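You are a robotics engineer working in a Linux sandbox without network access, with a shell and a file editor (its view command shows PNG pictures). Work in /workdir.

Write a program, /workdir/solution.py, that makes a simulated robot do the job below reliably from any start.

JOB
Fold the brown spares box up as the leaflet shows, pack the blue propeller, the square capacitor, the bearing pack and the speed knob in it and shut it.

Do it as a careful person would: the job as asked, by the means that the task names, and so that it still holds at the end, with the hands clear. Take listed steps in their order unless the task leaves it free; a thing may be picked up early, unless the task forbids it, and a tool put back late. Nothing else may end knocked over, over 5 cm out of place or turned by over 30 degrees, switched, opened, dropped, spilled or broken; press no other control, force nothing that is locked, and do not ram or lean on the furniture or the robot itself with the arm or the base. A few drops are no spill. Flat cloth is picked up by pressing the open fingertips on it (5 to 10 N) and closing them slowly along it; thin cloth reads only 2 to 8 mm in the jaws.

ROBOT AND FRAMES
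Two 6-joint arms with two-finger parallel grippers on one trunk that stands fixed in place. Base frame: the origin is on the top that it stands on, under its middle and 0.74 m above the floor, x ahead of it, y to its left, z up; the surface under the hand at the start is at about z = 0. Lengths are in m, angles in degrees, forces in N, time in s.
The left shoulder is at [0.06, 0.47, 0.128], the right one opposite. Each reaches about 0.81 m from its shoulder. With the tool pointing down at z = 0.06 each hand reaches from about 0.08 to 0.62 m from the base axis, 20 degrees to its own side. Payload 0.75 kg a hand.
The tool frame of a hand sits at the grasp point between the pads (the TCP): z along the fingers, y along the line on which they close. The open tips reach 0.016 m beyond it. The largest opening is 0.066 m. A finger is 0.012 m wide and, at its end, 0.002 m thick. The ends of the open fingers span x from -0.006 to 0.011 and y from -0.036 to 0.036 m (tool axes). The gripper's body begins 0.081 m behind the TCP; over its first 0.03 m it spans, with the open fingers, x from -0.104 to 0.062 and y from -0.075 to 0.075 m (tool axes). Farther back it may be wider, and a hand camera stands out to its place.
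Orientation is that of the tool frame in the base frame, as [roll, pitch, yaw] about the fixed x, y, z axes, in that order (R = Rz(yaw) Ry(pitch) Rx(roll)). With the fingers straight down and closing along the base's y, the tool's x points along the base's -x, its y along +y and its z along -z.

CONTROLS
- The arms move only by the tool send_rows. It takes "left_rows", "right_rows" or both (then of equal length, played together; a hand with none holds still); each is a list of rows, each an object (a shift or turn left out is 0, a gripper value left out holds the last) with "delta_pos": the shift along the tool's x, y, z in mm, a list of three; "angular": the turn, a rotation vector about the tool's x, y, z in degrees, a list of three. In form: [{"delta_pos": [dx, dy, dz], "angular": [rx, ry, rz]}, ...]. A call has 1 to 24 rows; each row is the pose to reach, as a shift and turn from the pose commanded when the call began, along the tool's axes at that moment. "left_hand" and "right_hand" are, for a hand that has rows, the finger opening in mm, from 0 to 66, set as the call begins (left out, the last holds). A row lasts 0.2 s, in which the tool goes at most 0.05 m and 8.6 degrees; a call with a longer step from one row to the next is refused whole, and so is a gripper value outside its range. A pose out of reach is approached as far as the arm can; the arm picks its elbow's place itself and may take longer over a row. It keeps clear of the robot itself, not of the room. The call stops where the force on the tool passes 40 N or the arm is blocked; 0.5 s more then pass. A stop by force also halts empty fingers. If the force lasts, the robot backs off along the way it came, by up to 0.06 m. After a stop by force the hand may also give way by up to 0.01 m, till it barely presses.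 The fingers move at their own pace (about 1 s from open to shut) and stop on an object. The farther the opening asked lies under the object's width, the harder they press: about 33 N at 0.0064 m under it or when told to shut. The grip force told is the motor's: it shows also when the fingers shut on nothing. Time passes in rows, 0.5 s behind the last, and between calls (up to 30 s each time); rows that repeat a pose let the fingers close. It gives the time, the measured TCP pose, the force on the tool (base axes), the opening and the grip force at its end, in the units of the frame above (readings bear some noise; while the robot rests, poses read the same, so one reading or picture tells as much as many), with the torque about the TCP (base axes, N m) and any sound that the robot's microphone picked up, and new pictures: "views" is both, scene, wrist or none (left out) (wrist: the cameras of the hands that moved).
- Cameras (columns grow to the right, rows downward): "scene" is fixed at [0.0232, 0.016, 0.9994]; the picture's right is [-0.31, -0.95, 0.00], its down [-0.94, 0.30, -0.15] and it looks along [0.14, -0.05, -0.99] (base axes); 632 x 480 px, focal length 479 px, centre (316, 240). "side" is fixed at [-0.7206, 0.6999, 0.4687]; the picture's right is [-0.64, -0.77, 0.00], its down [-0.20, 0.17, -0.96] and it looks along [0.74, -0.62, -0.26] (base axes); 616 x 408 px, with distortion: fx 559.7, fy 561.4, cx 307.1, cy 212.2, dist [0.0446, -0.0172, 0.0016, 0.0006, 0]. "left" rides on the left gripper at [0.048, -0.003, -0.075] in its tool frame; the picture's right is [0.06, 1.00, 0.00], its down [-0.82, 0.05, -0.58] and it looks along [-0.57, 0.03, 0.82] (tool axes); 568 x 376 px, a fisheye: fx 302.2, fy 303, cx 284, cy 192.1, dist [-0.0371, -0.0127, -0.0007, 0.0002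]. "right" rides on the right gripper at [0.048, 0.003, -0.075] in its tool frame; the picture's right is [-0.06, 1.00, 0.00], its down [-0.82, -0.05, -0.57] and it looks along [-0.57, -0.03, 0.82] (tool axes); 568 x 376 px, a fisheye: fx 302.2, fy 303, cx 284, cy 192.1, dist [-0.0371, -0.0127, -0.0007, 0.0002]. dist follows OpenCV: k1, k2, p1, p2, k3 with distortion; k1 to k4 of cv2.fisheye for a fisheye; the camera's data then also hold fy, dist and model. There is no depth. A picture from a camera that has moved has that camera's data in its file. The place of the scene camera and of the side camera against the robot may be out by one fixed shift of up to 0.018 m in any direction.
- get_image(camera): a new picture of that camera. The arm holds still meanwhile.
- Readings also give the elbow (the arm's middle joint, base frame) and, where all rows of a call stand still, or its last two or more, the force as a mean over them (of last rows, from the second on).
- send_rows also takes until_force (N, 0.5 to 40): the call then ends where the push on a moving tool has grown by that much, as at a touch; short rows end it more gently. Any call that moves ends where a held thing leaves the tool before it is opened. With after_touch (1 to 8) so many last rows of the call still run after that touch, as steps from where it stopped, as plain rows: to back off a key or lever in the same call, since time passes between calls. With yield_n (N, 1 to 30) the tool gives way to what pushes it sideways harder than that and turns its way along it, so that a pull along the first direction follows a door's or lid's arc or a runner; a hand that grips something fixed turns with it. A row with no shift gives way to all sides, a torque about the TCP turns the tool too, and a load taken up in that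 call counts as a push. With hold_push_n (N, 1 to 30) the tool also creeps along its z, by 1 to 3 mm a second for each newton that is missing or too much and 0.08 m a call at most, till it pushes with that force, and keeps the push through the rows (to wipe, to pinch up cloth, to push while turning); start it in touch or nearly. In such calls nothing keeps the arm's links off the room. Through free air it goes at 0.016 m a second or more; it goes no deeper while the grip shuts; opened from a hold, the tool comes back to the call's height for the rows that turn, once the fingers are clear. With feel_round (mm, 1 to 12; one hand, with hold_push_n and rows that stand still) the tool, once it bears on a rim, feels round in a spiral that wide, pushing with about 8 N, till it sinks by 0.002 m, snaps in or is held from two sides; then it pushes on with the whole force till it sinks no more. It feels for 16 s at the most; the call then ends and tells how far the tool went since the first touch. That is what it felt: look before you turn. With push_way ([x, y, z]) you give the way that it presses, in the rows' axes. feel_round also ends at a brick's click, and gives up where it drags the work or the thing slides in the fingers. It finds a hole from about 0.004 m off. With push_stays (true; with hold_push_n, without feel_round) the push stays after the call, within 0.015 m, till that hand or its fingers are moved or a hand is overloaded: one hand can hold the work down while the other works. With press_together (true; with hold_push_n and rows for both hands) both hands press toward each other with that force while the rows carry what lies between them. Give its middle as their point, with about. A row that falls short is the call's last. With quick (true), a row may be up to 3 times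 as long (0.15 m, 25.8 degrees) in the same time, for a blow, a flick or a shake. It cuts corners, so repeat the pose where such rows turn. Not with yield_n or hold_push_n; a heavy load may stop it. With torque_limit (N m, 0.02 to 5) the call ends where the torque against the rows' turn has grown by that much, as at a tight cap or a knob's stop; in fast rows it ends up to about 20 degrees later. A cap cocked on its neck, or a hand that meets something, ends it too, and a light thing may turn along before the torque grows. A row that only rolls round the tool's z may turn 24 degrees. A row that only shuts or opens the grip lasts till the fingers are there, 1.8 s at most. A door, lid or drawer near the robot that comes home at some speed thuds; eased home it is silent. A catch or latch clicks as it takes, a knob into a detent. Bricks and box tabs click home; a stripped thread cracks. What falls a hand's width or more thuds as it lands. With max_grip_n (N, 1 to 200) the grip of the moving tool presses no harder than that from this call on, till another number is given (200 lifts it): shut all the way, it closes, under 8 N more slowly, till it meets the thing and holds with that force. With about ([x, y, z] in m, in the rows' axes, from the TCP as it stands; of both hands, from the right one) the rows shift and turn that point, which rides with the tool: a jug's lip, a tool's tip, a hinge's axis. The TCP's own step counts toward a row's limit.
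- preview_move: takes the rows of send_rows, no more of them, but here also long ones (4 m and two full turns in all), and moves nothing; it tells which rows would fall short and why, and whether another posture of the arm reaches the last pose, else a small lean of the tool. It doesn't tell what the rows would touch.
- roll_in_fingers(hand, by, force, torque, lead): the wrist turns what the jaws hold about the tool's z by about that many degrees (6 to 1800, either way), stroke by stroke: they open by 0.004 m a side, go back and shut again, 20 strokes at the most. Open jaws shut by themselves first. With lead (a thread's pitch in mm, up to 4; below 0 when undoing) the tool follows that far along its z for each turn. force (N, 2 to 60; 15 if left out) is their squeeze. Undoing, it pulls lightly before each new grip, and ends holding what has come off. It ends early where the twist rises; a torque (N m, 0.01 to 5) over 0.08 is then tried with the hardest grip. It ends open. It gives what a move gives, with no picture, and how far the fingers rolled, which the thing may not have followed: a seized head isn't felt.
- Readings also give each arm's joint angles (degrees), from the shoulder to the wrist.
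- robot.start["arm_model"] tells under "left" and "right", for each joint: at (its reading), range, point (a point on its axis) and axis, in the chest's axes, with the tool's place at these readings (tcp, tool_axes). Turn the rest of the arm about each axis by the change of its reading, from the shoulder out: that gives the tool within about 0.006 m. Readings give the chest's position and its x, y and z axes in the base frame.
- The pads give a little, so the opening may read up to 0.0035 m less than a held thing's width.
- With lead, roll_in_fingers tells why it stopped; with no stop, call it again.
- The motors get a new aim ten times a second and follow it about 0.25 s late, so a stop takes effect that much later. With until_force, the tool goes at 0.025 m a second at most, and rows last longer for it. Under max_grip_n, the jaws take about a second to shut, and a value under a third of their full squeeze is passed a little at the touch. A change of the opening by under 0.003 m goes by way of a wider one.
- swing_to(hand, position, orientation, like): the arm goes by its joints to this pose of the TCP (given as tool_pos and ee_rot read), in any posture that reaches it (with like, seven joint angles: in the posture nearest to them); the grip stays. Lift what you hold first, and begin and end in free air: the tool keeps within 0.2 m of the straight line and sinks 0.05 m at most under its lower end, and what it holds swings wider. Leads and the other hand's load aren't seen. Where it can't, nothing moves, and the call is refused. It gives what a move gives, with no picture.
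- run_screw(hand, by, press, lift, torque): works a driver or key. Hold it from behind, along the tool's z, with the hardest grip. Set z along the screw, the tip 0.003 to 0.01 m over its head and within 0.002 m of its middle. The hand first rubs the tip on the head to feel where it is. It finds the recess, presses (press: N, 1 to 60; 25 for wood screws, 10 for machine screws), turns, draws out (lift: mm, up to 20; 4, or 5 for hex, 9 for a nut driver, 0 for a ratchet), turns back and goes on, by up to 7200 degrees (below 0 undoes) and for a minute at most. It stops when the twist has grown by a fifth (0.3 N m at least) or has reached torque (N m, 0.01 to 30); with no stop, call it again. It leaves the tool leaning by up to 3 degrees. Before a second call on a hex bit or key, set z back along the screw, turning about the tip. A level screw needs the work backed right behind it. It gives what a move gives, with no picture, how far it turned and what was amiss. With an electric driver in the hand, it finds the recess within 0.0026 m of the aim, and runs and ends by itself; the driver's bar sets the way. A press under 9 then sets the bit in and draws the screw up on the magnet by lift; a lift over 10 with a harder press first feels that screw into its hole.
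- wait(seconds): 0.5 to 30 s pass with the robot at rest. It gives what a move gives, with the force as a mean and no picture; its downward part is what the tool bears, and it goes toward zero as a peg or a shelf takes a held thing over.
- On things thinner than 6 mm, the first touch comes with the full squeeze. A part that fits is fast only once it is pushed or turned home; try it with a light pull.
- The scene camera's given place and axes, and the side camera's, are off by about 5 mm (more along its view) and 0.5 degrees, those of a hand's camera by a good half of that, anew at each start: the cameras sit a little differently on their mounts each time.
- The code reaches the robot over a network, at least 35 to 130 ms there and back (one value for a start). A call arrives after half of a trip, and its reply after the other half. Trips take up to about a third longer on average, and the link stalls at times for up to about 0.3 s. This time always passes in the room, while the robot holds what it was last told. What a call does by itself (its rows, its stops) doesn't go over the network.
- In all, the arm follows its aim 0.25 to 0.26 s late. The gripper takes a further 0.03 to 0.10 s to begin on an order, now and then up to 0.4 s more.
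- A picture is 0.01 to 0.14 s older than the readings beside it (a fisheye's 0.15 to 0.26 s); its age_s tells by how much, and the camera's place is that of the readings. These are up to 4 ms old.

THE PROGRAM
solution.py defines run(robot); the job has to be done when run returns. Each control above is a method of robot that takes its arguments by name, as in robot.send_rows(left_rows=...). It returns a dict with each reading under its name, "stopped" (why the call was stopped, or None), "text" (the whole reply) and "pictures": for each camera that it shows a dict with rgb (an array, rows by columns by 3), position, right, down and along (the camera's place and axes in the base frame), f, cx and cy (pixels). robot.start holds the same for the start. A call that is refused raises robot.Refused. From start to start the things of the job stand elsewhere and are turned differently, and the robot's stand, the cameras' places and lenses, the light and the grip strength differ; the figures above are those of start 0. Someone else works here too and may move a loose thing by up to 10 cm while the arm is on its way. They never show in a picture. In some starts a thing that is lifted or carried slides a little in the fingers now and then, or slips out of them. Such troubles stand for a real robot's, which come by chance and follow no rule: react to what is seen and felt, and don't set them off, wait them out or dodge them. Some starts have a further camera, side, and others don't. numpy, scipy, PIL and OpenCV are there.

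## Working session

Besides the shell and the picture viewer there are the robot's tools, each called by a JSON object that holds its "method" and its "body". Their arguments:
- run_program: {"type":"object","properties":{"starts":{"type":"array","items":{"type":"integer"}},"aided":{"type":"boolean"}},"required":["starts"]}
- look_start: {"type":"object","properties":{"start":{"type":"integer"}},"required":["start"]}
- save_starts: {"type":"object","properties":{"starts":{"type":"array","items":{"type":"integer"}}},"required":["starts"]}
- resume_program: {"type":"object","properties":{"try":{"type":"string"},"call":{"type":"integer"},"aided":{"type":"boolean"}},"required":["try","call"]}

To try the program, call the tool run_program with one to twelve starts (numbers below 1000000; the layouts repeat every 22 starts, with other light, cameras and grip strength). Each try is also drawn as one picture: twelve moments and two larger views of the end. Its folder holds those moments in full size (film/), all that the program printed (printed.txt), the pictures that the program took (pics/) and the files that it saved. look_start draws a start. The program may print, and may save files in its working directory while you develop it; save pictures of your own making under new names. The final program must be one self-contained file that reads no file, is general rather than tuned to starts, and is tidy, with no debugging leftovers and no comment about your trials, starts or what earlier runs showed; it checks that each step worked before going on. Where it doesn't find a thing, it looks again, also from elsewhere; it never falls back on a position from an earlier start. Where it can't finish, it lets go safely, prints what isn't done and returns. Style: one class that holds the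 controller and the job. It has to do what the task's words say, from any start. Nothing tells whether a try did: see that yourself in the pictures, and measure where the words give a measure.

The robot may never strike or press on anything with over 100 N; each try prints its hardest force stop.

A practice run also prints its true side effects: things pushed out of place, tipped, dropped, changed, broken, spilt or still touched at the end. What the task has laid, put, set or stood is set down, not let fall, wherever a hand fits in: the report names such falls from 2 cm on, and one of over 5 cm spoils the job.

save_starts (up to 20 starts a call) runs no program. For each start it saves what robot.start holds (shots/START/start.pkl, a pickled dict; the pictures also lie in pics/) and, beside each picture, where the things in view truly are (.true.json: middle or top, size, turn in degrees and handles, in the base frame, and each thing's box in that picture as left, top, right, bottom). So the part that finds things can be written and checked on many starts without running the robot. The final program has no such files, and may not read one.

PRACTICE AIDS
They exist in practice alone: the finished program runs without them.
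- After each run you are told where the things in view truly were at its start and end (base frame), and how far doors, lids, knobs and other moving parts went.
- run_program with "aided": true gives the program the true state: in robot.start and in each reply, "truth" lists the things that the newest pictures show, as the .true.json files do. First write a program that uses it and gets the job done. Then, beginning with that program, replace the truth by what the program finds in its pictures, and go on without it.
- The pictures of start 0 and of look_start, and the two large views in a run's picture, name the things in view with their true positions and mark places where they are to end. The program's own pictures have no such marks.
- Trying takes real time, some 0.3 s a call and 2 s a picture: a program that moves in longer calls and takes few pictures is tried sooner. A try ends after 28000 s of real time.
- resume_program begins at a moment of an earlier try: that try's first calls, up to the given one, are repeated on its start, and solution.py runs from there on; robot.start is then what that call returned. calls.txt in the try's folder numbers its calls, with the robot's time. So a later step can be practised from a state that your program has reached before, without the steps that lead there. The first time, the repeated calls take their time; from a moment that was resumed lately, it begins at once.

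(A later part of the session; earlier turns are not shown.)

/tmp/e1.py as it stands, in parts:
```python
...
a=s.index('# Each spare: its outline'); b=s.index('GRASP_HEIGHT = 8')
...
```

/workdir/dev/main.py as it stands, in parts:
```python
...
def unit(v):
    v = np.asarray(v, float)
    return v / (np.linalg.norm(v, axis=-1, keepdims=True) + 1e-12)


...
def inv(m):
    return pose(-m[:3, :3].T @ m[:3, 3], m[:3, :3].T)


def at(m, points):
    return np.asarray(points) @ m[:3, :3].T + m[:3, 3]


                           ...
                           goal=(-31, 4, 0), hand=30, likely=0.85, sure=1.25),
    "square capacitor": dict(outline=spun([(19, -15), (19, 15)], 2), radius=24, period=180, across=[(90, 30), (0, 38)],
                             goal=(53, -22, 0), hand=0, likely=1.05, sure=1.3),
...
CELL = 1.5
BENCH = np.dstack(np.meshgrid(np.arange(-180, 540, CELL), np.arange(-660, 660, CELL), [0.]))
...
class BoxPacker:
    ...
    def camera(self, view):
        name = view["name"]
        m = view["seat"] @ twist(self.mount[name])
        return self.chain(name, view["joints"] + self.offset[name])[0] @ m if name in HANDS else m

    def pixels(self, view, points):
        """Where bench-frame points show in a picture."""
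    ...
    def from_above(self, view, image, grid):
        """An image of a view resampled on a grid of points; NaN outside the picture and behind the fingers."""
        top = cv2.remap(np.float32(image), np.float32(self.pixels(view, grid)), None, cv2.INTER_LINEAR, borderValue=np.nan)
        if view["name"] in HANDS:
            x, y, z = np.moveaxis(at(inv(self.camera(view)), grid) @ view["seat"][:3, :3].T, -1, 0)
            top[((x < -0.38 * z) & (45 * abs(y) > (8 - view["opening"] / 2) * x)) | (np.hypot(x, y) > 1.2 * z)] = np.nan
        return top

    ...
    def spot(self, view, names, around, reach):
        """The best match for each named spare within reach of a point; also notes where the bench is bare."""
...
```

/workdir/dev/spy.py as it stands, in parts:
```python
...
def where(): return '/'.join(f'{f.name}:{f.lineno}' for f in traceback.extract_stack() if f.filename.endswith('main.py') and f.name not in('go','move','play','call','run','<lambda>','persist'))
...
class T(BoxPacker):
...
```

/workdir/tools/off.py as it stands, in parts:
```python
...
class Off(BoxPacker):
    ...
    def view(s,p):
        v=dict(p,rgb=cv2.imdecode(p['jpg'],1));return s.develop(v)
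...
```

```bash
cd /workdir && ls runs | tail -30; ls runs/*/pics.pkl | tr '\n' ' '; time I=capac python3 tools/items.py 100; cat dev/spy.py; cat tools/v
```

```text
086_start150
086_start151
086_start152
086_start153
087_start147
087_start151
088_start151
089_start151
090_start151
091_start151
092_start151
093_start151
094_start151
095_start151
096_start147
097_start147
098_start154
098_start155
098_start156
098_start157
098_start158
098_start159
098_start160
098_start161
098_start162
098_start163
098_start164
098_start165
099_start161
100_start160
runs/007_start2/pics.pkl runs/008_start2/pics.pkl runs/009_start2/pics.pkl runs/010_start2/pics.pkl runs/011_start2/pics.pkl runs/012_start2/pics.pkl runs/013_start2/pics.pkl runs/014_start2/pics.pkl runs/015_start2/pics.pkl runs/016_start2/pics.pkl runs/017_start2/pics.pkl runs/018_start2/pics.pkl runs/019_start2/pics.pkl runs/020_start2/pics.pkl runs/022_start2/pics.pkl runs/023_start2/pics.pkl runs/024_start2/pics.pkl runs/025_start2/pics.pkl runs/026_start2/pics.pkl runs/027_start2/pics.pkl runs/028_start2/pics.pkl runs/029_start2/pics.pkl runs/030_start2/pics.pkl runs/031_start2/pics.pkl runs/032_start2/pics.pkl runs/033_start2/pics.pkl runs/034_start2/pics.pkl runs/035_start2/pics.pkl runs/036_start2/pics.pkl runs/037_start2/pics.pkl runs/038_start2/pics.pkl runs/039_start2/pics.pkl runs/040_start2/pics.pkl runs/041_start2/pics.pkl runs/042_start2/pics.pkl runs/043_start2/pics.pkl runs/044_start2/pics.pkl runs/045_start2/pics.pkl runs/046_start2/pics.pkl runs/047_start2/pics.pkl runs/048_start2/pics.pkl runs/049_start2/pics.pkl runs/050_start2/pics.pkl runs/051_start2/pics.pkl runs/052_start10/pics.pkl runs/052_start2/pics.pkl runs/052_start7/pics.pkl runs/053_start10/pics.pkl runs/053_start2/pics.pkl runs/053_start7/pics.pkl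 runs/054_start10/pics.pkl runs/054_start2/pics.pkl runs/054_start7/pics.pkl runs/055_start7/pics.pkl runs/056_start7/pics.pkl runs/057_start7/pics.pkl runs/058_start7/pics.pkl runs/059_start7/pics.pkl runs/060_start7/pics.pkl runs/061_start7/pics.pkl runs/062_start7/pics.pkl runs/063_start7/pics.pkl runs/064_start7/pics.pkl runs/065_start7/pics.pkl runs/066_start0/pics.pkl runs/066_start1/pics.pkl runs/066_start2/pics.pkl runs/066_start3/pics.pkl runs/066_start4/pics.pkl runs/066_start6/pics.pkl runs/067_start4/pics.pkl runs/068_start4/pics.pkl runs/069_start4/pics.pkl runs/070_start4/pics.pkl runs/071_start4/pics.pkl runs/072_start1/pics.pkl runs/073_start1/pics.pkl runs/074_start1/pics.pkl runs/075_start1/pics.pkl runs/076_start1/pics.pkl runs/077_start1/pics.pkl runs/078_start1/pics.pkl runs/079_start27/pics.pkl runs/079_start3/pics.pkl runs/079_start30/pics.pkl runs/079_start31/pics.pkl runs/079_start32/pics.pkl runs/079_start33/pics.pkl runs/079_start4/pics.pkl runs/079_start6/pics.pkl runs/080_start34/pics.pkl runs/080_start35/pics.pkl runs/080_start36/pics.pkl runs/080_start37/pics.pkl runs/080_start38/pics.pkl runs/080_start39/pics.pkl runs/080_start40/pics.pkl runs/080_start41/pics.pkl runs/080_start42/pics.pkl runs/080_start43/pics.pkl runs/080_start46/pics.pkl runs/080_start51/pics.pkl runs/083_start124/pics.pkl runs/083_start126/pics.pkl runs/083_start130/pics.pkl runs/084_start126/pics.pkl runs/085_start126/pics.pkl runs/087_start147/pics.pkl runs/087_start151/pics.pkl runs/088_start151/pics.pkl runs/089_start151/pics.pkl runs/090_start151/pics.pkl runs/091_start151/pics.pkl runs/092_start151/pics.pkl runs/093_start151/pics.pkl runs/094_start151/pics.pkl runs/095_start151/pics.pkl runs/096_start147/pics.pkl runs/097_start147/pics.pkl runs/100_start160/pics.pkl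 import sys,pickle,traceback,time,os
sys.path.insert(0,'/workdir/dev')
from main import *
import dbg
np.set_printoptions(precision=1,suppress=True,linewidth=200)
class Spy(dbg.Dbg):
    def __init__(s,robot): s.r=robot;s.start=robot.start;s.Refused=robot.Refused;s.n=0;s.truth={};s.note(robot.start)
    def __getattr__(s,k):
        def f(**a):
            s.n+=1;r=getattr(s.r,k)(**a);s.note(r)
            if k!='get_image':
                ex=[l[:150] for l in r['text'].split('\n') if not l.startswith(('left_','right_','time','chest','left joints','right joints','stops so far'))]
                if ex: print('   TEXT',s.n,[e[:90] for e in ex],where()[-50:],*([r['left_ft_force'],r['right_ft_force']] if r['stopped'] else []))
            return r
        return f
def where(): return '/'.join(f'{f.name}:{f.lineno}' for f in traceback.extract_stack() if f.filename.endswith('main.py') and f.name not in('go','move','play','call','run','<lambda>','persist'))
Trouble.__init__=lambda s,m:Exception.__init__(s,m[:60]+' ['+'/'.join(where().split('/')[-3:])+']')
class T(BoxPacker):
    def tplace(s):
        B=s.mirror@s.robot.tbox();y=B[:3,1];return np.array([B[0,3],B[1,3],np.degrees(np.arctan2(-y[0],y[1]))])
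    def tang(s):
        t=s.robot.truth;o={}
        for k,v in t.items():
            if 'now' in v and s.robot.n-v['n']<2:
                if k[0] in 'LR' and k!='LID': k='fn'[int((k[0]=='R')!=(s.mirror[1,1]>0))]+k[1:]
                o[k]=v['now']
        return o
    def state(s):
        if 'box' not in s.robot.truth: return ''
        A=s.tang();old=s.__dict__.setdefault('shown',{});ch={k:v for k,v in A.items() if abs(v-old.get(k,0))>2.5};old.update(ch)
        return f"err {s.place-s.tplace()} "+(f"tilt{s.robot.truth['box']['tilt']} " if s.robot.truth['box']['tilt'] else '')+' '.join(f'{k}={v:.0f}' for k,v in ch.items())
    def log(s,tag,h=None):
        h=h or s.front;s.picture(h);s.picture('scene')
        print(s.robot.n,tag,'tip',s.tip(h),'d',s.tip(h)-at(s.here(h),TIP),'w %.1f'%s.opening(h),'F%.0f'%np.linalg.norm(s.reply[h+'_ft_force']),s.state())
    def expect_card(s,h,what,*a):
        print(s.robot.n,'card?',what,'w %.1f'%s.opening(h));super().expect_card(h,what,*a)
    def anchor(s,h):
        a=s.tool(h)[:3,3];t=s.reply['time'];super().anchor(h);d=s.tool(h)[:3,3]-a
        if np.linalg.norm(d)>3 or s.reply['time']-t>2.5 or s.reply['time']==t: print(s.robot.n,'anchor',h,d,'%.1fs'%(s.reply['time']-t),where()[-60:])
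    def feel_bench(s,*a):
        z=super().feel_bench(*a);print(s.robot.n,'bench z %.1f'%z);return z
    def pause(s,t):
        super().pause(t);s.log('paused',s.last)
    def move(s,paths,*a,**k):
        s.last=h=[*paths,*(k.get('grip') or {}),*(k.get('push') or {})][0];super().move(paths,*a,**k)
        if any(w in where().split('/')[-1] for w in WATCH): s.log(where().split('/')[-1],h)
    def picture(s,name):
        v=super().picture(name)
        PICS.append(dict({k:x for k,x in v.items() if k not in('light','warm','green','dark','card','rgb')},jpg=cv2.imencode('.png',v['rgb'])[1],n=s.robot.n,truth=dict(s.robot.truth),cam=s.camera(v),place=s.place.copy(),fold={k:a.copy() for k,a in s.fold.items()},where=where()))
        return v
    def fit(s,*a): s.shares=super().fit(*a);return s.shares
    def calibrate(s,*a):
        try: super().calibrate(*a)
        finally: print(s.robot.n,'calib',s.place,s.state(),(s.shares*100).astype(int),'\n   ',*[s.offset[h] for h in HANDS],*[s.mount[h][:3] for h in HANDS])
    def survey(s,h,*c,**k):
        try: return super().survey(h,*c,**k)
        finally: print(s.robot.n,'survey',(s.shares*100).astype(int),*[f'{"".join(map(str,x[0]))}~{s.angle(x[0]):.0f}' for x in c],s.state())
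    def terr(s,name):
        t=s.robot.truth.get(name)
        if not t or name not in s.spares: return s.spares.get(name)
        p=at(s.mirror,np.array(t['centre'])*1000);e=s.spares[name]-[p[0],p[1],t['yaw']*s.mirror[1,1]];P=SPARES[name]['period'];e[2]=(e[2]+P/2)%P-P/2;return e
    def spot(s,*a):
        f=super().spot(*a)
        for k,v in f.items(): s.__dict__.setdefault('sc',{}).setdefault(k,[]).append(int(100*v[0]))
        return f
    def search(s,names):
        s.sc={}
        try: super().search(names)
        finally: print(s.robot.n,'search',*[f'{n.split()[1][:4]} {max(s.sc.get(n,[0]))}/{len(s.sc.get(n,[]))} {s.terr(n)}' for n in names])
    def locate(s,name):
        s.sc={}
        try: super().locate(name)
        finally: print(s.robot.n,'locate',name,s.spares[name],s.sc.get(name),'err',s.terr(name))
PICS=[];WATCH=[]
def make(first=0,last=99,load=None,extra=None,cls=T,watch=(),sync=False,pre=None):
    WATCH.extend(watch)
    def run(robot):
        sys.stdout=open('out.txt','w',buffering=1);spy=Spy(robot);t0=time.time()
        if load:
            s=cls.__new__(cls);s.__dict__.update(pickle.load(open(f'/workdir/runs/{load}/state{first-1}.pkl','rb')));s.robot=spy;spy.n=s.n;spy.truth=s.truth
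        else: s=cls(spy)
        try:
            if sync:
                s.reply=robot.start;spy.n=sync;print({k:v for k,v in s.reply.items() if 'width' in k or 'ft_force' in k})
                [s.take_over(h) for h in HANDS];s.shown={};s.log('sync');s.log('sync',s.back)
            if pre: pre(s)
            for i,(what,step) in list(enumerate(s.steps()))[first:last+1]:
                step();print(f'== {i} {what} @{spy.n} t={s.reply["time"]:.0f} real={time.time()-t0:.0f}');s.n=spy.n;s.truth=spy.truth
                pickle.dump({k:v for k,v in s.__dict__.items() if k!='robot' and (k!='album' or i<2)},open(f'state{i}.pkl','wb'))
            if extra: extra(s)
            if last>=12: [s.let_go(h) for h in HANDS];s.picture('scene');s.shown={};print('== END',s.state())
        except Exception: print('FAIL @',spy.n,'\n'.join(l for l in traceback.format_exc().split('\n')[3:] if not l.startswith('    ')).replace('File "/workdir/dev/main.py", ','').replace('\n',';'))
        pickle.dump(dict(pics=PICS,**{k:getattr(s,k) for k in('offset','mount','grey','mirror','arm','front','back')}),open('pics.pkl','wb'))
    return run
def once(name):
    def f(s): print('result',getattr(s,name)(0))
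    return f
def linger(s):
    for _ in range(4): s.call('wait',seconds=30)
def pinches(n=0):
    def f(s):
        for d in (FAR,NEAR):
            s.inspect(s.front,(('side',FAR),20,0,96));s.press(s.back,15*d,55,20)
            try: s.pinch_side(d,n)
            except Trouble as t: print(t);[s.let_go(h) for h in HANDS]
    return f
def pinch_test(cases):
    # each case: side, y, squeeze; small lift only, then side is pressed flat again
    def f(s):
        h=s.front;s.inspect(h);s.press(s.back,0,55,20)
        for d,y,N,top in cases:
            ear=lambda x,y,z:hand([d*x,y,z],90+5*d)
            s.hover(h,ear(114,-144,70),44);s.go(h,ear(114,-144,30));BoxPacker.survey(s,h)
            z=BoxPacker.feel_bench(s,h,ear(114,-144,0))
            s.go(h,[ear(114,-144,z+1.8),ear(109,-142,z+1.8),ear(109,-137,z+1.5),ear(109.5,y,z+1)],speed=15,push=-d*X)
            s.go(h,ear(109.5,y,z),push=-2*Z)
            s.call('send_rows',**{h+'_rows':[{}]*7,h+'_hand':0,'max_grip_n':N});k='fS' if d>0 else 'nS'
            out=f"d{d} y{y} N{N} start{s.tang().get(k)} tip{s.tip(h)-[0,0,z]} w{s.opening(h):.1f} G{s.reply[h+'_gripper_force']}"
            cr,m=([d*86.5,0,1.5],-d*Y),ear(109.5,y,z+.3)
            try:
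                s.go(h,arc(*cr,0,top,m),push=NO_FORCE,carrying=True,hold=1);s.picture(h);out+=f" -> w{s.opening(h):.1f} {s.tang().get(k)}"
                s.go(h,arc(*cr,top,0,m))
            except Trouble as t: out+=' SLIP '+str(t)[:18];s.go(s.back,push=-20*Z)
            s.release(h,42,40);s.picture(h);print(out,'rest',s.tang().get(k))
    return f
def at918(s):
    s.place=s.tplace()+[.3,0,1]
def newtuck(s):
    at918(s);s.tuck_flap();print('lid est',s.angle('lid'));s.go(s.back,s.astride(90,1),speed=20,push=-4*Z);s.log('down',s.back)
def sprung(s):
    at918(s);[s.let_go(h) for h in HANDS];s.persist(lambda n:s.shut_lid(n+1),'no',2)
def jam(s):
    at918(s);f,h=s.front,s.back
    s.go(h,push=-2*Z);s.go(f,s.before((-63,89),opening=10),speed=30,push=3*Y);s.move({f:s.box@s.before((-68,60),opening=10),h:s.box@s.astride(83,1)},speed=20)
    s.go(f,s.before((-75,62),(-100,80),opening=10),push=NO_FORCE);s.go(h,s.astride(90,1),speed=20,push=-4*Z);s.log('jam',h)
    [s.let_go(h) for h in HANDS];s.persist(lambda n:s.shut_lid(n+1),'no',2)
def at918(s):
    s.place=s.tplace()+[.3,0,1];[s.anchor(h) for h in HANDS]
def biased(b):
    def f(s):
        at918(s);s.go(s.front,s.before((-105,60)),speed=50)
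        s.astride=lambda lid,gap=3:BoxPacker.astride(s,lid+b*(lid<80),gap)
        s.tuck_flap();print('lid est',s.angle('lid'));s.go(s.back,s.astride(90,1),speed=20,push=-4*Z);s.log('down',s.back)
    return f
def ajar(s):
    at918(s);s.go(s.front,s.before((-105,60)),speed=50);s.tuck_flap()
    [s.let_go(h) for h in HANDS];s.persist(lambda n:s.shut_lid(n+1),'no',2)
def rock(s):
    h=s.front;s.place=s.tplace()+[1.8,-.5,.2];s.anchor(h);s.log('anch')
    for _ in range(3):
        if s.opening(h)<12: break
        s.go(h,hand([0,-73,14],0,10),speed=30,hold=2);s.log('rock')
        s.go(h,hand([0,-75,11],0,-2),speed=30,grip=0,hold=4);s.log('shut')
#!/usr/bin/env python3
# tools/v [-r run] [-c x0,y0,x1,y1] [-s scale] [-n cols] patterns...  -> view/a.png
import sys,glob,cv2,numpy as np,argparse,os
p=argparse.ArgumentParser();p.add_argument('-r');p.add_argument('-c');p.add_argument('-s',type=float,default=1);p.add_argument('-n',type=int,default=2);p.add_argument('-l',type=int,default=99);p.add_argument('pat',nargs='+');a=p.parse_args()
r=sorted(glob.glob('/workdir/runs/'+(a.r or '*')))[-1]
fs=[f for q in a.pat for f in sorted(glob.glob(f'{r}/pics/*{q}*.png') if '/' not in q else glob.glob(f'{r}/{q}*.png'))][-a.l:]
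ims=[]
for f in fs:
    im=cv2.imread(f)
    if a.c: x0,y0,x1,y1=map(int,a.c.split(','));im=im[y0:y1,x0:x1]
    im=cv2.resize(im,None,fx=a.s,fy=a.s,interpolation=cv2.INTER_CUBIC if a.s>1 else cv2.INTER_AREA);cv2.putText(im,os.path.basename(f)[:-4],(3,14),0,.5,(0,0,255),1);ims.append(im)
h,w=max(i.shape[0] for i in ims),max(i.shape[1] for i in ims);n=min(a.n,len(ims));o=np.zeros((h*-(-len(ims)//n),w*n,3),np.uint8)
for k,i in enumerate(ims): o[k//n*h:k//n*h+i.shape[0],k%n*w:k%n*w+i.shape[1]]=i
cv2.imwrite('/workdir/view/a.png',o);print(r,len(fs),o.shape)Traceback (most recent call last):
  File "/workdir/tools/items.py", line 23, in <module>
    print(n,'true',len(tr),[int(100*x[1]) for x in tr[:8]],'med',int(100*tr[len(tr)//2][1]),'false',[int(100*x[1]) for x in fa[:8]],'missed',len(mi),'err close',np.percentile([x[5] for x in tr if not x[6]],[50,90,100]))
                                                                                                                                                                 ~~~~~~~~~~~~~^^^^^^^^^^^^^^^^^^^^^^^^^^^^^^^^^^^^^^^^^^^^
    return _quantile_unchecked(
        a, q, axis, out, overwrite_input, method, keepdims, weights)
    return _ureduce(a,
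                    func=_quantile_ureduce_func,
    ...<5 lines>...
                    overwrite_input=overwrite_input,
                    method=method)
    r = func(a, **kwargs)
    result = _quantile(arr,
                       quantiles=q,
    ...<2 lines>...
                       out=out,
                       weights=wgt)
    slices_having_nans = np.isnan(arr[-1, ...])
                                  ~~~^^^^^^^^^
IndexError: index -1 is out of bounds for axis 0 with size 0

real	0m3.075s
user	0m3.150s
sys	0m0.108s
```

```bash
cd /workdir && cat > /tmp/c160.py <<'E'
from off import *
o=Off('100_start160');n='square capacitor'
rows=[]
for p in [p for p in o.pics if 'search' in p['where']]:
    v=o.view(p);C=o.camera(v);T=C@inv(v['seat']);d=T[:3,:3]@unit([-.4,0,1]);c=C[:3,3]-d*C[2,3]/d[2]
    t=[q['truth'][n] for q in o.pics if n in q['truth']][-1];x=at(o.mirror,np.array(t['centre'])*1000)
    sc,pl=o.spot(v,[n],c,220)[n]
    sc2,pl2=o.spot(v,[n],x,60)[n]
    print(p['n'],c,'cam',C[:3,3],'%.2f'%sc,pl,'true',x,'local %.2f'%sc2,pl2)
    g=np.dstack(np.meshgrid(x[0]+np.arange(-60,60.,.5),x[1]-o.mirror[1,1]*np.arange(-60,60.,.5),[11.]));im=cv2.remap(v['rgb'],np.float32(o.pixels(v,g)),None,1)[...,::-1].copy();cv2.putText(im,'%d'%(sc*100),(0,10),0,.4,(0,0,255));rows.append(im)
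for p in [p for p in o.pics if p['name']=='scene'][:1]:
    v=o.view(p);rows.append(cv2.remap(v['rgb'],np.float32(o.pixels(v,g)),None,1)[...,::-1].copy());print(o.spot(v,[n],x,220))
cv2.imwrite('view/a.png',np.vstack([np.hstack(rows[i:i+4]) for i in (0,4,8)]))
E
tools/py /tmp/c160.py
```

```text
46 [ 254.6 -415.8    0. ] cam [ 254.7 -484.9  323.8] 0.46 [ 343.5 -408.    65. ] true [ 140. -197.    9.] local 0.27 [ 153.  -217.5   15. ]
49 [ 294.6 -216.5    0. ] cam [ 295.3 -285.9  323.2] 0.46 [ 204. -210.    5.] true [ 140. -197.    9.] local 0.27 [ 151.5 -208.5    0. ]
52 [ 175.1 -125.5    0. ] cam [ 175.6 -194.1  323.2] 0.87 [ 148.5 -189.   150. ] true [ 140. -197.    9.] local 0.87 [ 148.5 -189.   150. ]
55 [  66.3 -217.1    0. ] cam [  66.  -286.9  323.4] 0.87 [ 141.  -193.5   90. ] true [ 140. -197.    9.] local 0.88 [ 141.  -193.5   90. ]
58 [ 174.2 -317.5    0. ] cam [ 174.3 -386.7  322.4] 0.97 [ -31.5 -444.    90. ] true [ 140. -197.    9.] local 0.37 [ 150. -207.   35.]
61 [ -26.3 -245.8    0. ] cam [ -26.1 -314.   321.7] 0.46 [-115.5 -240.     5. ] true [ 140. -197.    9.] local 0.18 [ 148.5 -237.     0. ]
64 [116.1 -20.8   0. ] cam [202.4 -55.  318.1] 0.75 [-55.5  37.5  95. ] true [ 140. -197.    9.] local 0.27 [ 118.5 -241.5   55. ]
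67 [295.5 -17.3   0. ] cam [211.1 -86.4 310.8] 0.47 [204. -15.   5.] true [ 140. -197.    9.] local 0.28 [ 153.  -166.5   10. ]
70 [ 414.4 -196.8    0. ] cam [ 415.  -266.   322.6] 0.46 [ 324. -189.    5.] true [ 140. -197.    9.] local 0.27 [ 172.5 -189.     0. ]
73 [ 416.4 -396.7    0. ] cam [ 414.8 -466.9  323.2] 0.46 [ 325.5 -388.5    5. ] true [ 140. -197.    9.] local 0.00 [  79.5 -258.     0. ]
76 [ 277.2 -556.9    0. ] cam [ 275.9 -625.9  324.3] 0.46 [ 186. -549.    5.] true [ 140. -197.    9.] local 0.00 [  79.5 -258.     0. ]
{'square capacitor': (np.float32(0.3223842), array([-16.5,  -4.5,  95. ]))}
```

View /workdir/view/a.png

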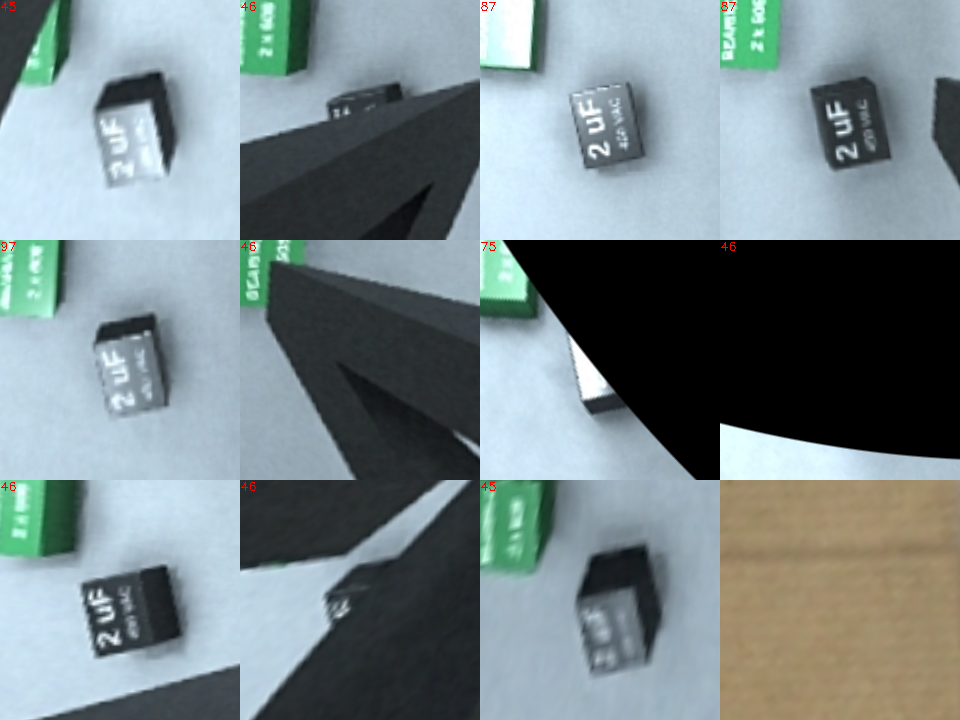

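```bash
cd /workdir && cat > /tmp/c160b.py <<'E'
from off import *
o=Off('100_start160');n='square capacitor';self=o
rows=[]
for p in [p for p in o.pics if p['n'] in (52,55,58,70)]:
    view=v=o.view(p);around=np.array([140,-197,0.]);reach=160
    low = np.maximum(0, (around[:2] - reach - BENCH[0, 0, :2]) / CELL).astype(int)
    window = np.s_[low[1]:low[1] + int(2 * reach / CELL), low[0]:low[0] + int(2 * reach / CELL)]
    grid = BENCH[window] + 11 * Z
    light, warm, green = (self.from_above(view, view[k], grid) for k in ("light", "warm", "green"))
    grey = (abs(warm) < 0.06) & (abs(green) < 0.04)
    light = light / np.median(np.append(light[grey & (self.from_above(view, view["dark"], grid) < 0.5)], 400))
    unprinted = cv2.morphologyEx(np.nan_to_num(light, nan=1), cv2.MORPH_OPEN, np.ones((9, 9), np.uint8))
    printed = cv2.dilate(cv2.blur(1 - unprinted / np.fmax(light, unprinted + 0.01), (9, 9)), np.ones((21, 21), np.uint8))
    nearby = cv2.medianBlur(np.uint8(100 * np.where(grey, np.clip(unprinted, 0.1, 2), 1.1)), 71) / 100
    neutral = (0.08 - np.maximum(abs(warm), abs(green))) / 0.02
    f=lambda a:cv2.cvtColor(np.uint8(np.nan_to_num(np.clip(a,-1,1))*127+128),8)
    c=106;print(p['n'],*['%.2f'%a[c,c] for a in(unprinted,nearby,printed,warm,green)])
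    rows.append(np.hstack([cv2.remap(v['rgb'],np.float32(o.pixels(v,grid)),None,1)[...,::-1],f((0.62 - unprinted / nearby) / 0.1),f((printed - 0.15) / 0.1),f(neutral),f(warm*5)]))
cv2.imwrite('view/a.png',np.vstack(rows));print(o.grey)
E
tools/py /tmp/c160b.py
```

```text
52 0.72 0.95 0.21 0.04 -0.03
55 0.43 0.98 0.38 -0.00 0.00
58 0.84 0.96 0.18 0.02 -0.01
70 1.00 1.10 0.11 nan nan
{'left': array([0.9, 1. , 1.1], dtype=float32), 'right': array([1., 1., 1.], dtype=float32), 'scene': array([1., 1., 1.], dtype=float32)}
```

View /workdir/view/a.png

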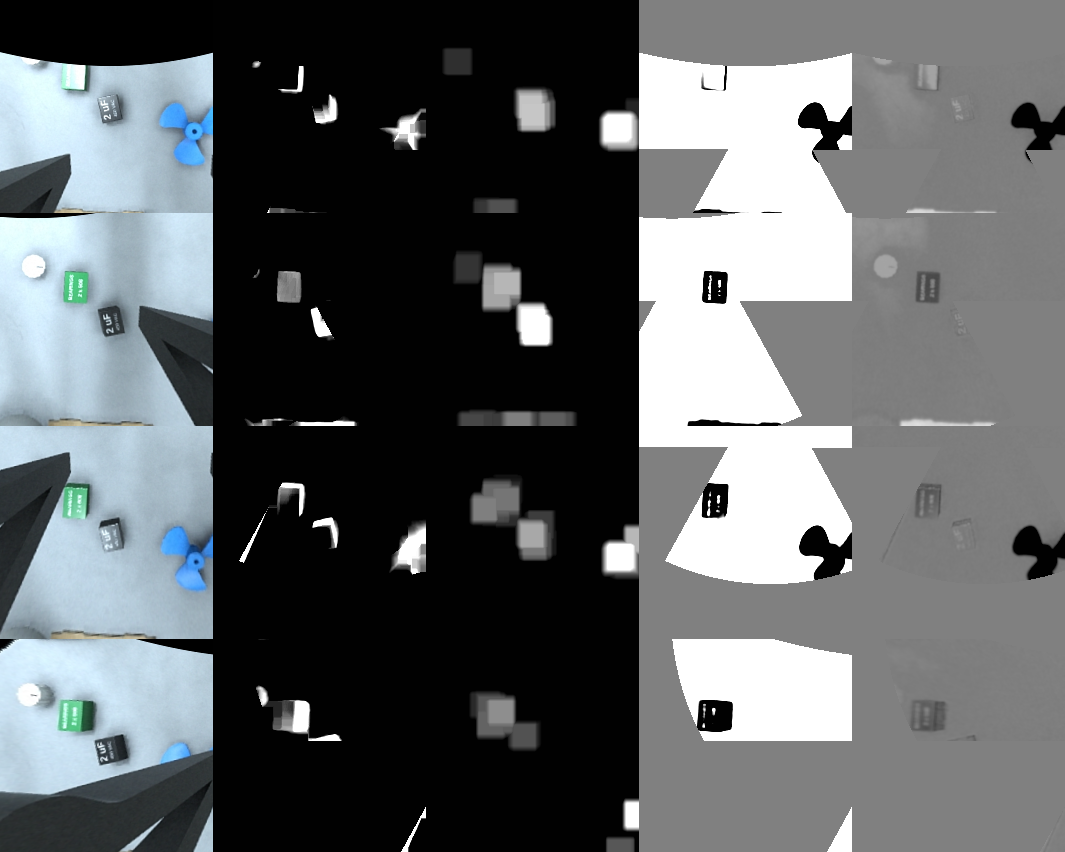

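```bash
cd /workdir && cat tools/rep.py tools/m tools/dry2.py; cat runs/099_start161/printed.txt 2>/dev/null | cut -c1-400 | head -20; cat runs/099_start161/out.txt 2>/dev/null | cut -c1-400 | head -40
```

```text
import re
def method(name,new,path='/workdir/dev/main.py'):
    """replace method `name` by text new"""
    s=open(path).read();i=s.index(f'    def {name}(');m=re.search(r'\n\n(    def |    @|    # --|\ndef )',s[i:]);open(path,'w').write(s[:i]+new.strip('\n')+s[i+m.start():])
def sub(a,b,path='/workdir/dev/main.py',n=1):
    s=open(path).read();assert s.count(a)==n,(s.count(a),a);open(path,'w').write(s.replace(a,b))
#!/bin/bash
echo "import sys;sys.path.insert(0,'/workdir/dev')
from spy import *
run=make($1)" > /workdir/solution.py
# kinematic dry run of dev/main.py on layouts: python3 tools/dry2.py first last layouts...
import sys,os,pickle,traceback;sys.path[:0]=['/workdir/tools','/workdir/dev']
from lay import things
from clear import cloud,POST
from scipy.spatial import cKDTree
from main import *
import main,spy
main.STIFFNESS*=1e4
class Fake:
    class Refused(Exception): pass
    def __init__(s,n):
        s.start=pickle.load(open(f'/workdir/shots/{n}/start.pkl','rb'));s.k=BoxPacker(s);s.r=dict(s.start);s.P=dict(s.k.sent);s.q=dict(s.k.aim);s.T=things(n);s.w=dict(left=66,right=66);s.seen={}
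        l=s.T.get('leaflet') or dict(centre=[-.15,.1,0],yaw=90);s.L=inv(lying(l['centre'][0]*1000,l['centre'][1]*1000,l['yaw']))
    def put(s,h,M):
        s.P[h]=M;s.q[h]=s.k.solve(h,M,s.q[h]);s.r=dict(s.r)
        s.r.update({h+'_tool_pos':M[:3,3]/1000,h+'_ee_rot':Rotation.from_matrix(M[:3,:3]).as_euler('xyz',degrees=True),h+'_joint angles':np.insert(s.q[h],2,0)})
    def swing_to(s,hand,position,orientation,like): s.put(hand,pose(np.array(position)*1000,Rotation.from_euler('xyz',orientation,degrees=True).as_matrix()));return s.r
    def send_rows(s,**k):
        P=dict(s.P);hs=[h for h in HANDS if h+'_rows' in k];n=len(k[hs[0]+'_rows']);G=[]
        for h in hs:
            if h+'_hand' in k: s.w[h]=k[h+'_hand'];s.r[h+'_width']=s.w[h]/1000 if s.w[h]>6 else W()
        for i in list(range(n))[::-3][::-1]:
            for h in hs: r=k[h+'_rows'][i];s.put(h,P[h]@twist(np.r_[r['delta_pos'],r['angular']]))
            (a,la,za),(b,lb,zb)=[cloud(s.k,h,s.q[h],s.w[h]) for h in HANDS];d=lambda p,r:cKDTree(p).query(r)[0].min()
            def leaf(p):
                p=at(s.L,p);return np.max([abs(p[:,0])-210,p[:,1]-96,((p[:,2])*151-(p[:,1]+96.5)*265)/305,p[:,2]-265],0).min()
            ab=np.vstack([a,b]);low=ab[ab[:,2]<135]
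            G.append([min(d(a,b),d(a,lb)-35,d(b,la)-35,d(la,lb)-70),min(d(ab,POST),d(la,POST)-35,d(lb,POST)-35,*(np.hypot(low[:,0],low[:,1])-8))-15,min(za,zb),min(leaf(ab),leaf(np.vstack([la,lb]))-35),
               min(min((s.q[h]-s.k.arm[h]['range'][:,0]).min(),(s.k.arm[h]['range'][:,1]-s.q[h]).min(),abs(s.q[h][4])-8) for h in hs)])
        G=np.min(G,0)
        if (G<[12,15,5,30,4]).any(): w=spy.where();s.seen[w]=np.minimum(s.seen.get(w,G),G)
        s.r['time']+=.2*n+.6;s.r['text']='click';return s.r
    def wait(s,seconds): s.r['time']+=seconds;return s.r
def W():
    w=spy.where()
    return .037 if 'pinch' in w or 'pick' in w else .0085 if 'clasp' in w.split('/')[-1] or 'roll' in w or 'lock' in w else .002
class Dry(BoxPacker):
    slid=0;npic=0
    def true(s,k):
        t=s.robot.T.get(k) or dict(centre=[.3,-.3*s.mirror[1,1]],yaw=0);M=s.mirror@lying(t['centre'][0]*1000,t['centre'][1]*1000,t['yaw']);return np.array([M[0,3],M[1,3],np.degrees(np.arctan2(-M[0,1],M[1,1]))])
    def posture(s,h,g,n):
        q=super().posture(h,g,n)
        if q is None and 'handy' not in spy.where(): print('   no posture',s.solve(h,g,n),at(inv(s.box)@g,TIP))
        return q
    def persist(s,a,f,t=4):
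        for i in range(t):
            if a(i): return
    def picture(s,n): s.npic+=1;return dict(place=s.place)
    def find_blank(s):
        for h in HANDS: s.stand_by(h)
        s.slid|='slide' in spy.where();s.place=WORK_PLACE+DELTA if s.slid else s.true('brown spares box');return dict(place=s.place)
    def fit(s,v,*a): print('views',len(v),end=' ');return np.ones(len(v))
    def survey(s,h,*c,**k):
        for x in c: s.fold[x[0]][0]=x[1]
        if s.angle('back')==44: s.fold['back'][0]=float(os.environ.get('B',44))
    def spot(s,v,names,*a):
        s.bare[5:-5,5:-5]=1;return {n:(2,s.spares.get(n,s.true(n)).copy()) for n in names}
DELTA=np.array(eval(os.environ.get('D','0,0,0')))
first,last=map(int,sys.argv[1:3])
for n in map(int,sys.argv[3:]) if sys.argv[3:] else range(22):
    f=Fake(n);s=Dry(f);print('\n#',n,end=' ')
    try:
        if first:
            if abs(s.true('brown spares box')[2])>90: s.build_arms(-1)
            s.slid=1;s.find_blank();s.spares={k:np.array([300,-300-60*i,20.]) for i,k in enumerate(SPARES)}
        for what,step in s.steps()[first:last+1]: step()
    except Exception: print('FAIL',';'.join(l for l in traceback.format_exc().split('\n')[3:] if not l.startswith('    ')).replace('File "/workdir/dev/main.py", ',''))
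    print('t',round(f.r['time']),'pics',s.npic,end='')
    for w,G in f.seen.items(): print('\n   ',' '.join(f'{k}={g:.0f}' for k,g,l in zip('arms post table/shoulder leaflet joint'.split(),G,[12,15,5,30,4]) if g<l),w[-70:],end='')
print()
[  60. -470.   80.] [  60. -470.  128.] [[-175. -104.    2. -175. -105. -175.]
 [ 175.   70.  178.  175.  126.  175.]]
r 129 a 58 [ 128.4 -360.6    8. ]
    ['stopped', 'text', 'left hand would fall short', 'truth', 'pictures'] left hand would fall short: row 3, 4, 5 (row 3: the arm would meet the robot's body; short by 0.005 m and 9.0 degrees; no clear posture reaches the last pose from here)
    ['stopped', 'text', 'left hand would fall short', 'truth', 'pictures'] left hand would fall short: row 3, 4, 5 (row 3: the arm would meet the robot's body; short by 0.005 m and 17.0 degrees; no clear posture reaches the last pose from here; it does with the tool turned by [9.0, 12.0, 0.0] degrees about the base axes)
   0  x x x . x x x x x x x x x x x x x x
    ['stopped', 'text', 'every row is in reach', 'truth', 'pictures'] every row is in reach
  20  x x x . x x x x x x x O O O x x x x
  35  x x . . . x x x x X X O O O O X x x
    ['stopped', 'text', 'left hand would fall short', 'truth', 'pictures'] left hand would fall short: row 4, 5 (row 4: the arm would meet the robot's body; short by 0.015 m and 35.0 degrees; another posture of the arm reaches the last pose)
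 -20  x x x . x x x x x x x x x x x x x x
 -35  X x . . x x X x x x x . . . x x x x
 -50  x x . . . x x X x x x . . . x x x x
r 125 a 90 [  60. -345.    8.]
   0  x x x x x x x x x x x x x x x x x x
  20  x x x x x x x x x x x x x O O x x x
  35  x x x x . . x x x x x X O O O X X x
 -20  x x x x . . x x x x x x x x x x x x
 -35  x x X x . . x X x x x x x . . x x x
 -50  x x x x . . x x x x x x x . . x x x
r 125 a 20 [ 177.5 -427.2    8. ]
   0  x . x x x x x x x x x x x x x x x x
  20  x . x x x x x x x O X X x x x x x x
  35  . . . x x x x X X O O X X X x x x x
 -20  x . x x x x x x x x x x x x x x x x
 -35  . . . x X x x x x . . . x x x x X x
 -50  . . . x x x x x x . . . x x x x x x
r 150 a 60 [ 135.  -340.1    8. ]
   0  x x x . x x x x x x x o o o x x x x
  20  x x x . x x x x x X O O O O O O x x
  35  x x . . . x x x X X O O O O O O X x
 -20  x O o . x O o x x x x x x x x x x x
 -35  X o o . x o O X x x x x . x x x x X
 -50  x o . . . o o X x x x . . . x x x X
r 175 a 45 [ 183.7 -346.3    8. ]
   0  x o . x x x x o x o o o o o o x o x
  20  x x x x x x x o O O O O O O O O o x
  35  x x . x x x x O O O O O O O O O o x
 -20  O o . x X O O o x x x x x x x x o O
 -35  O o . . x O O o x x x x x x x x O O
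```

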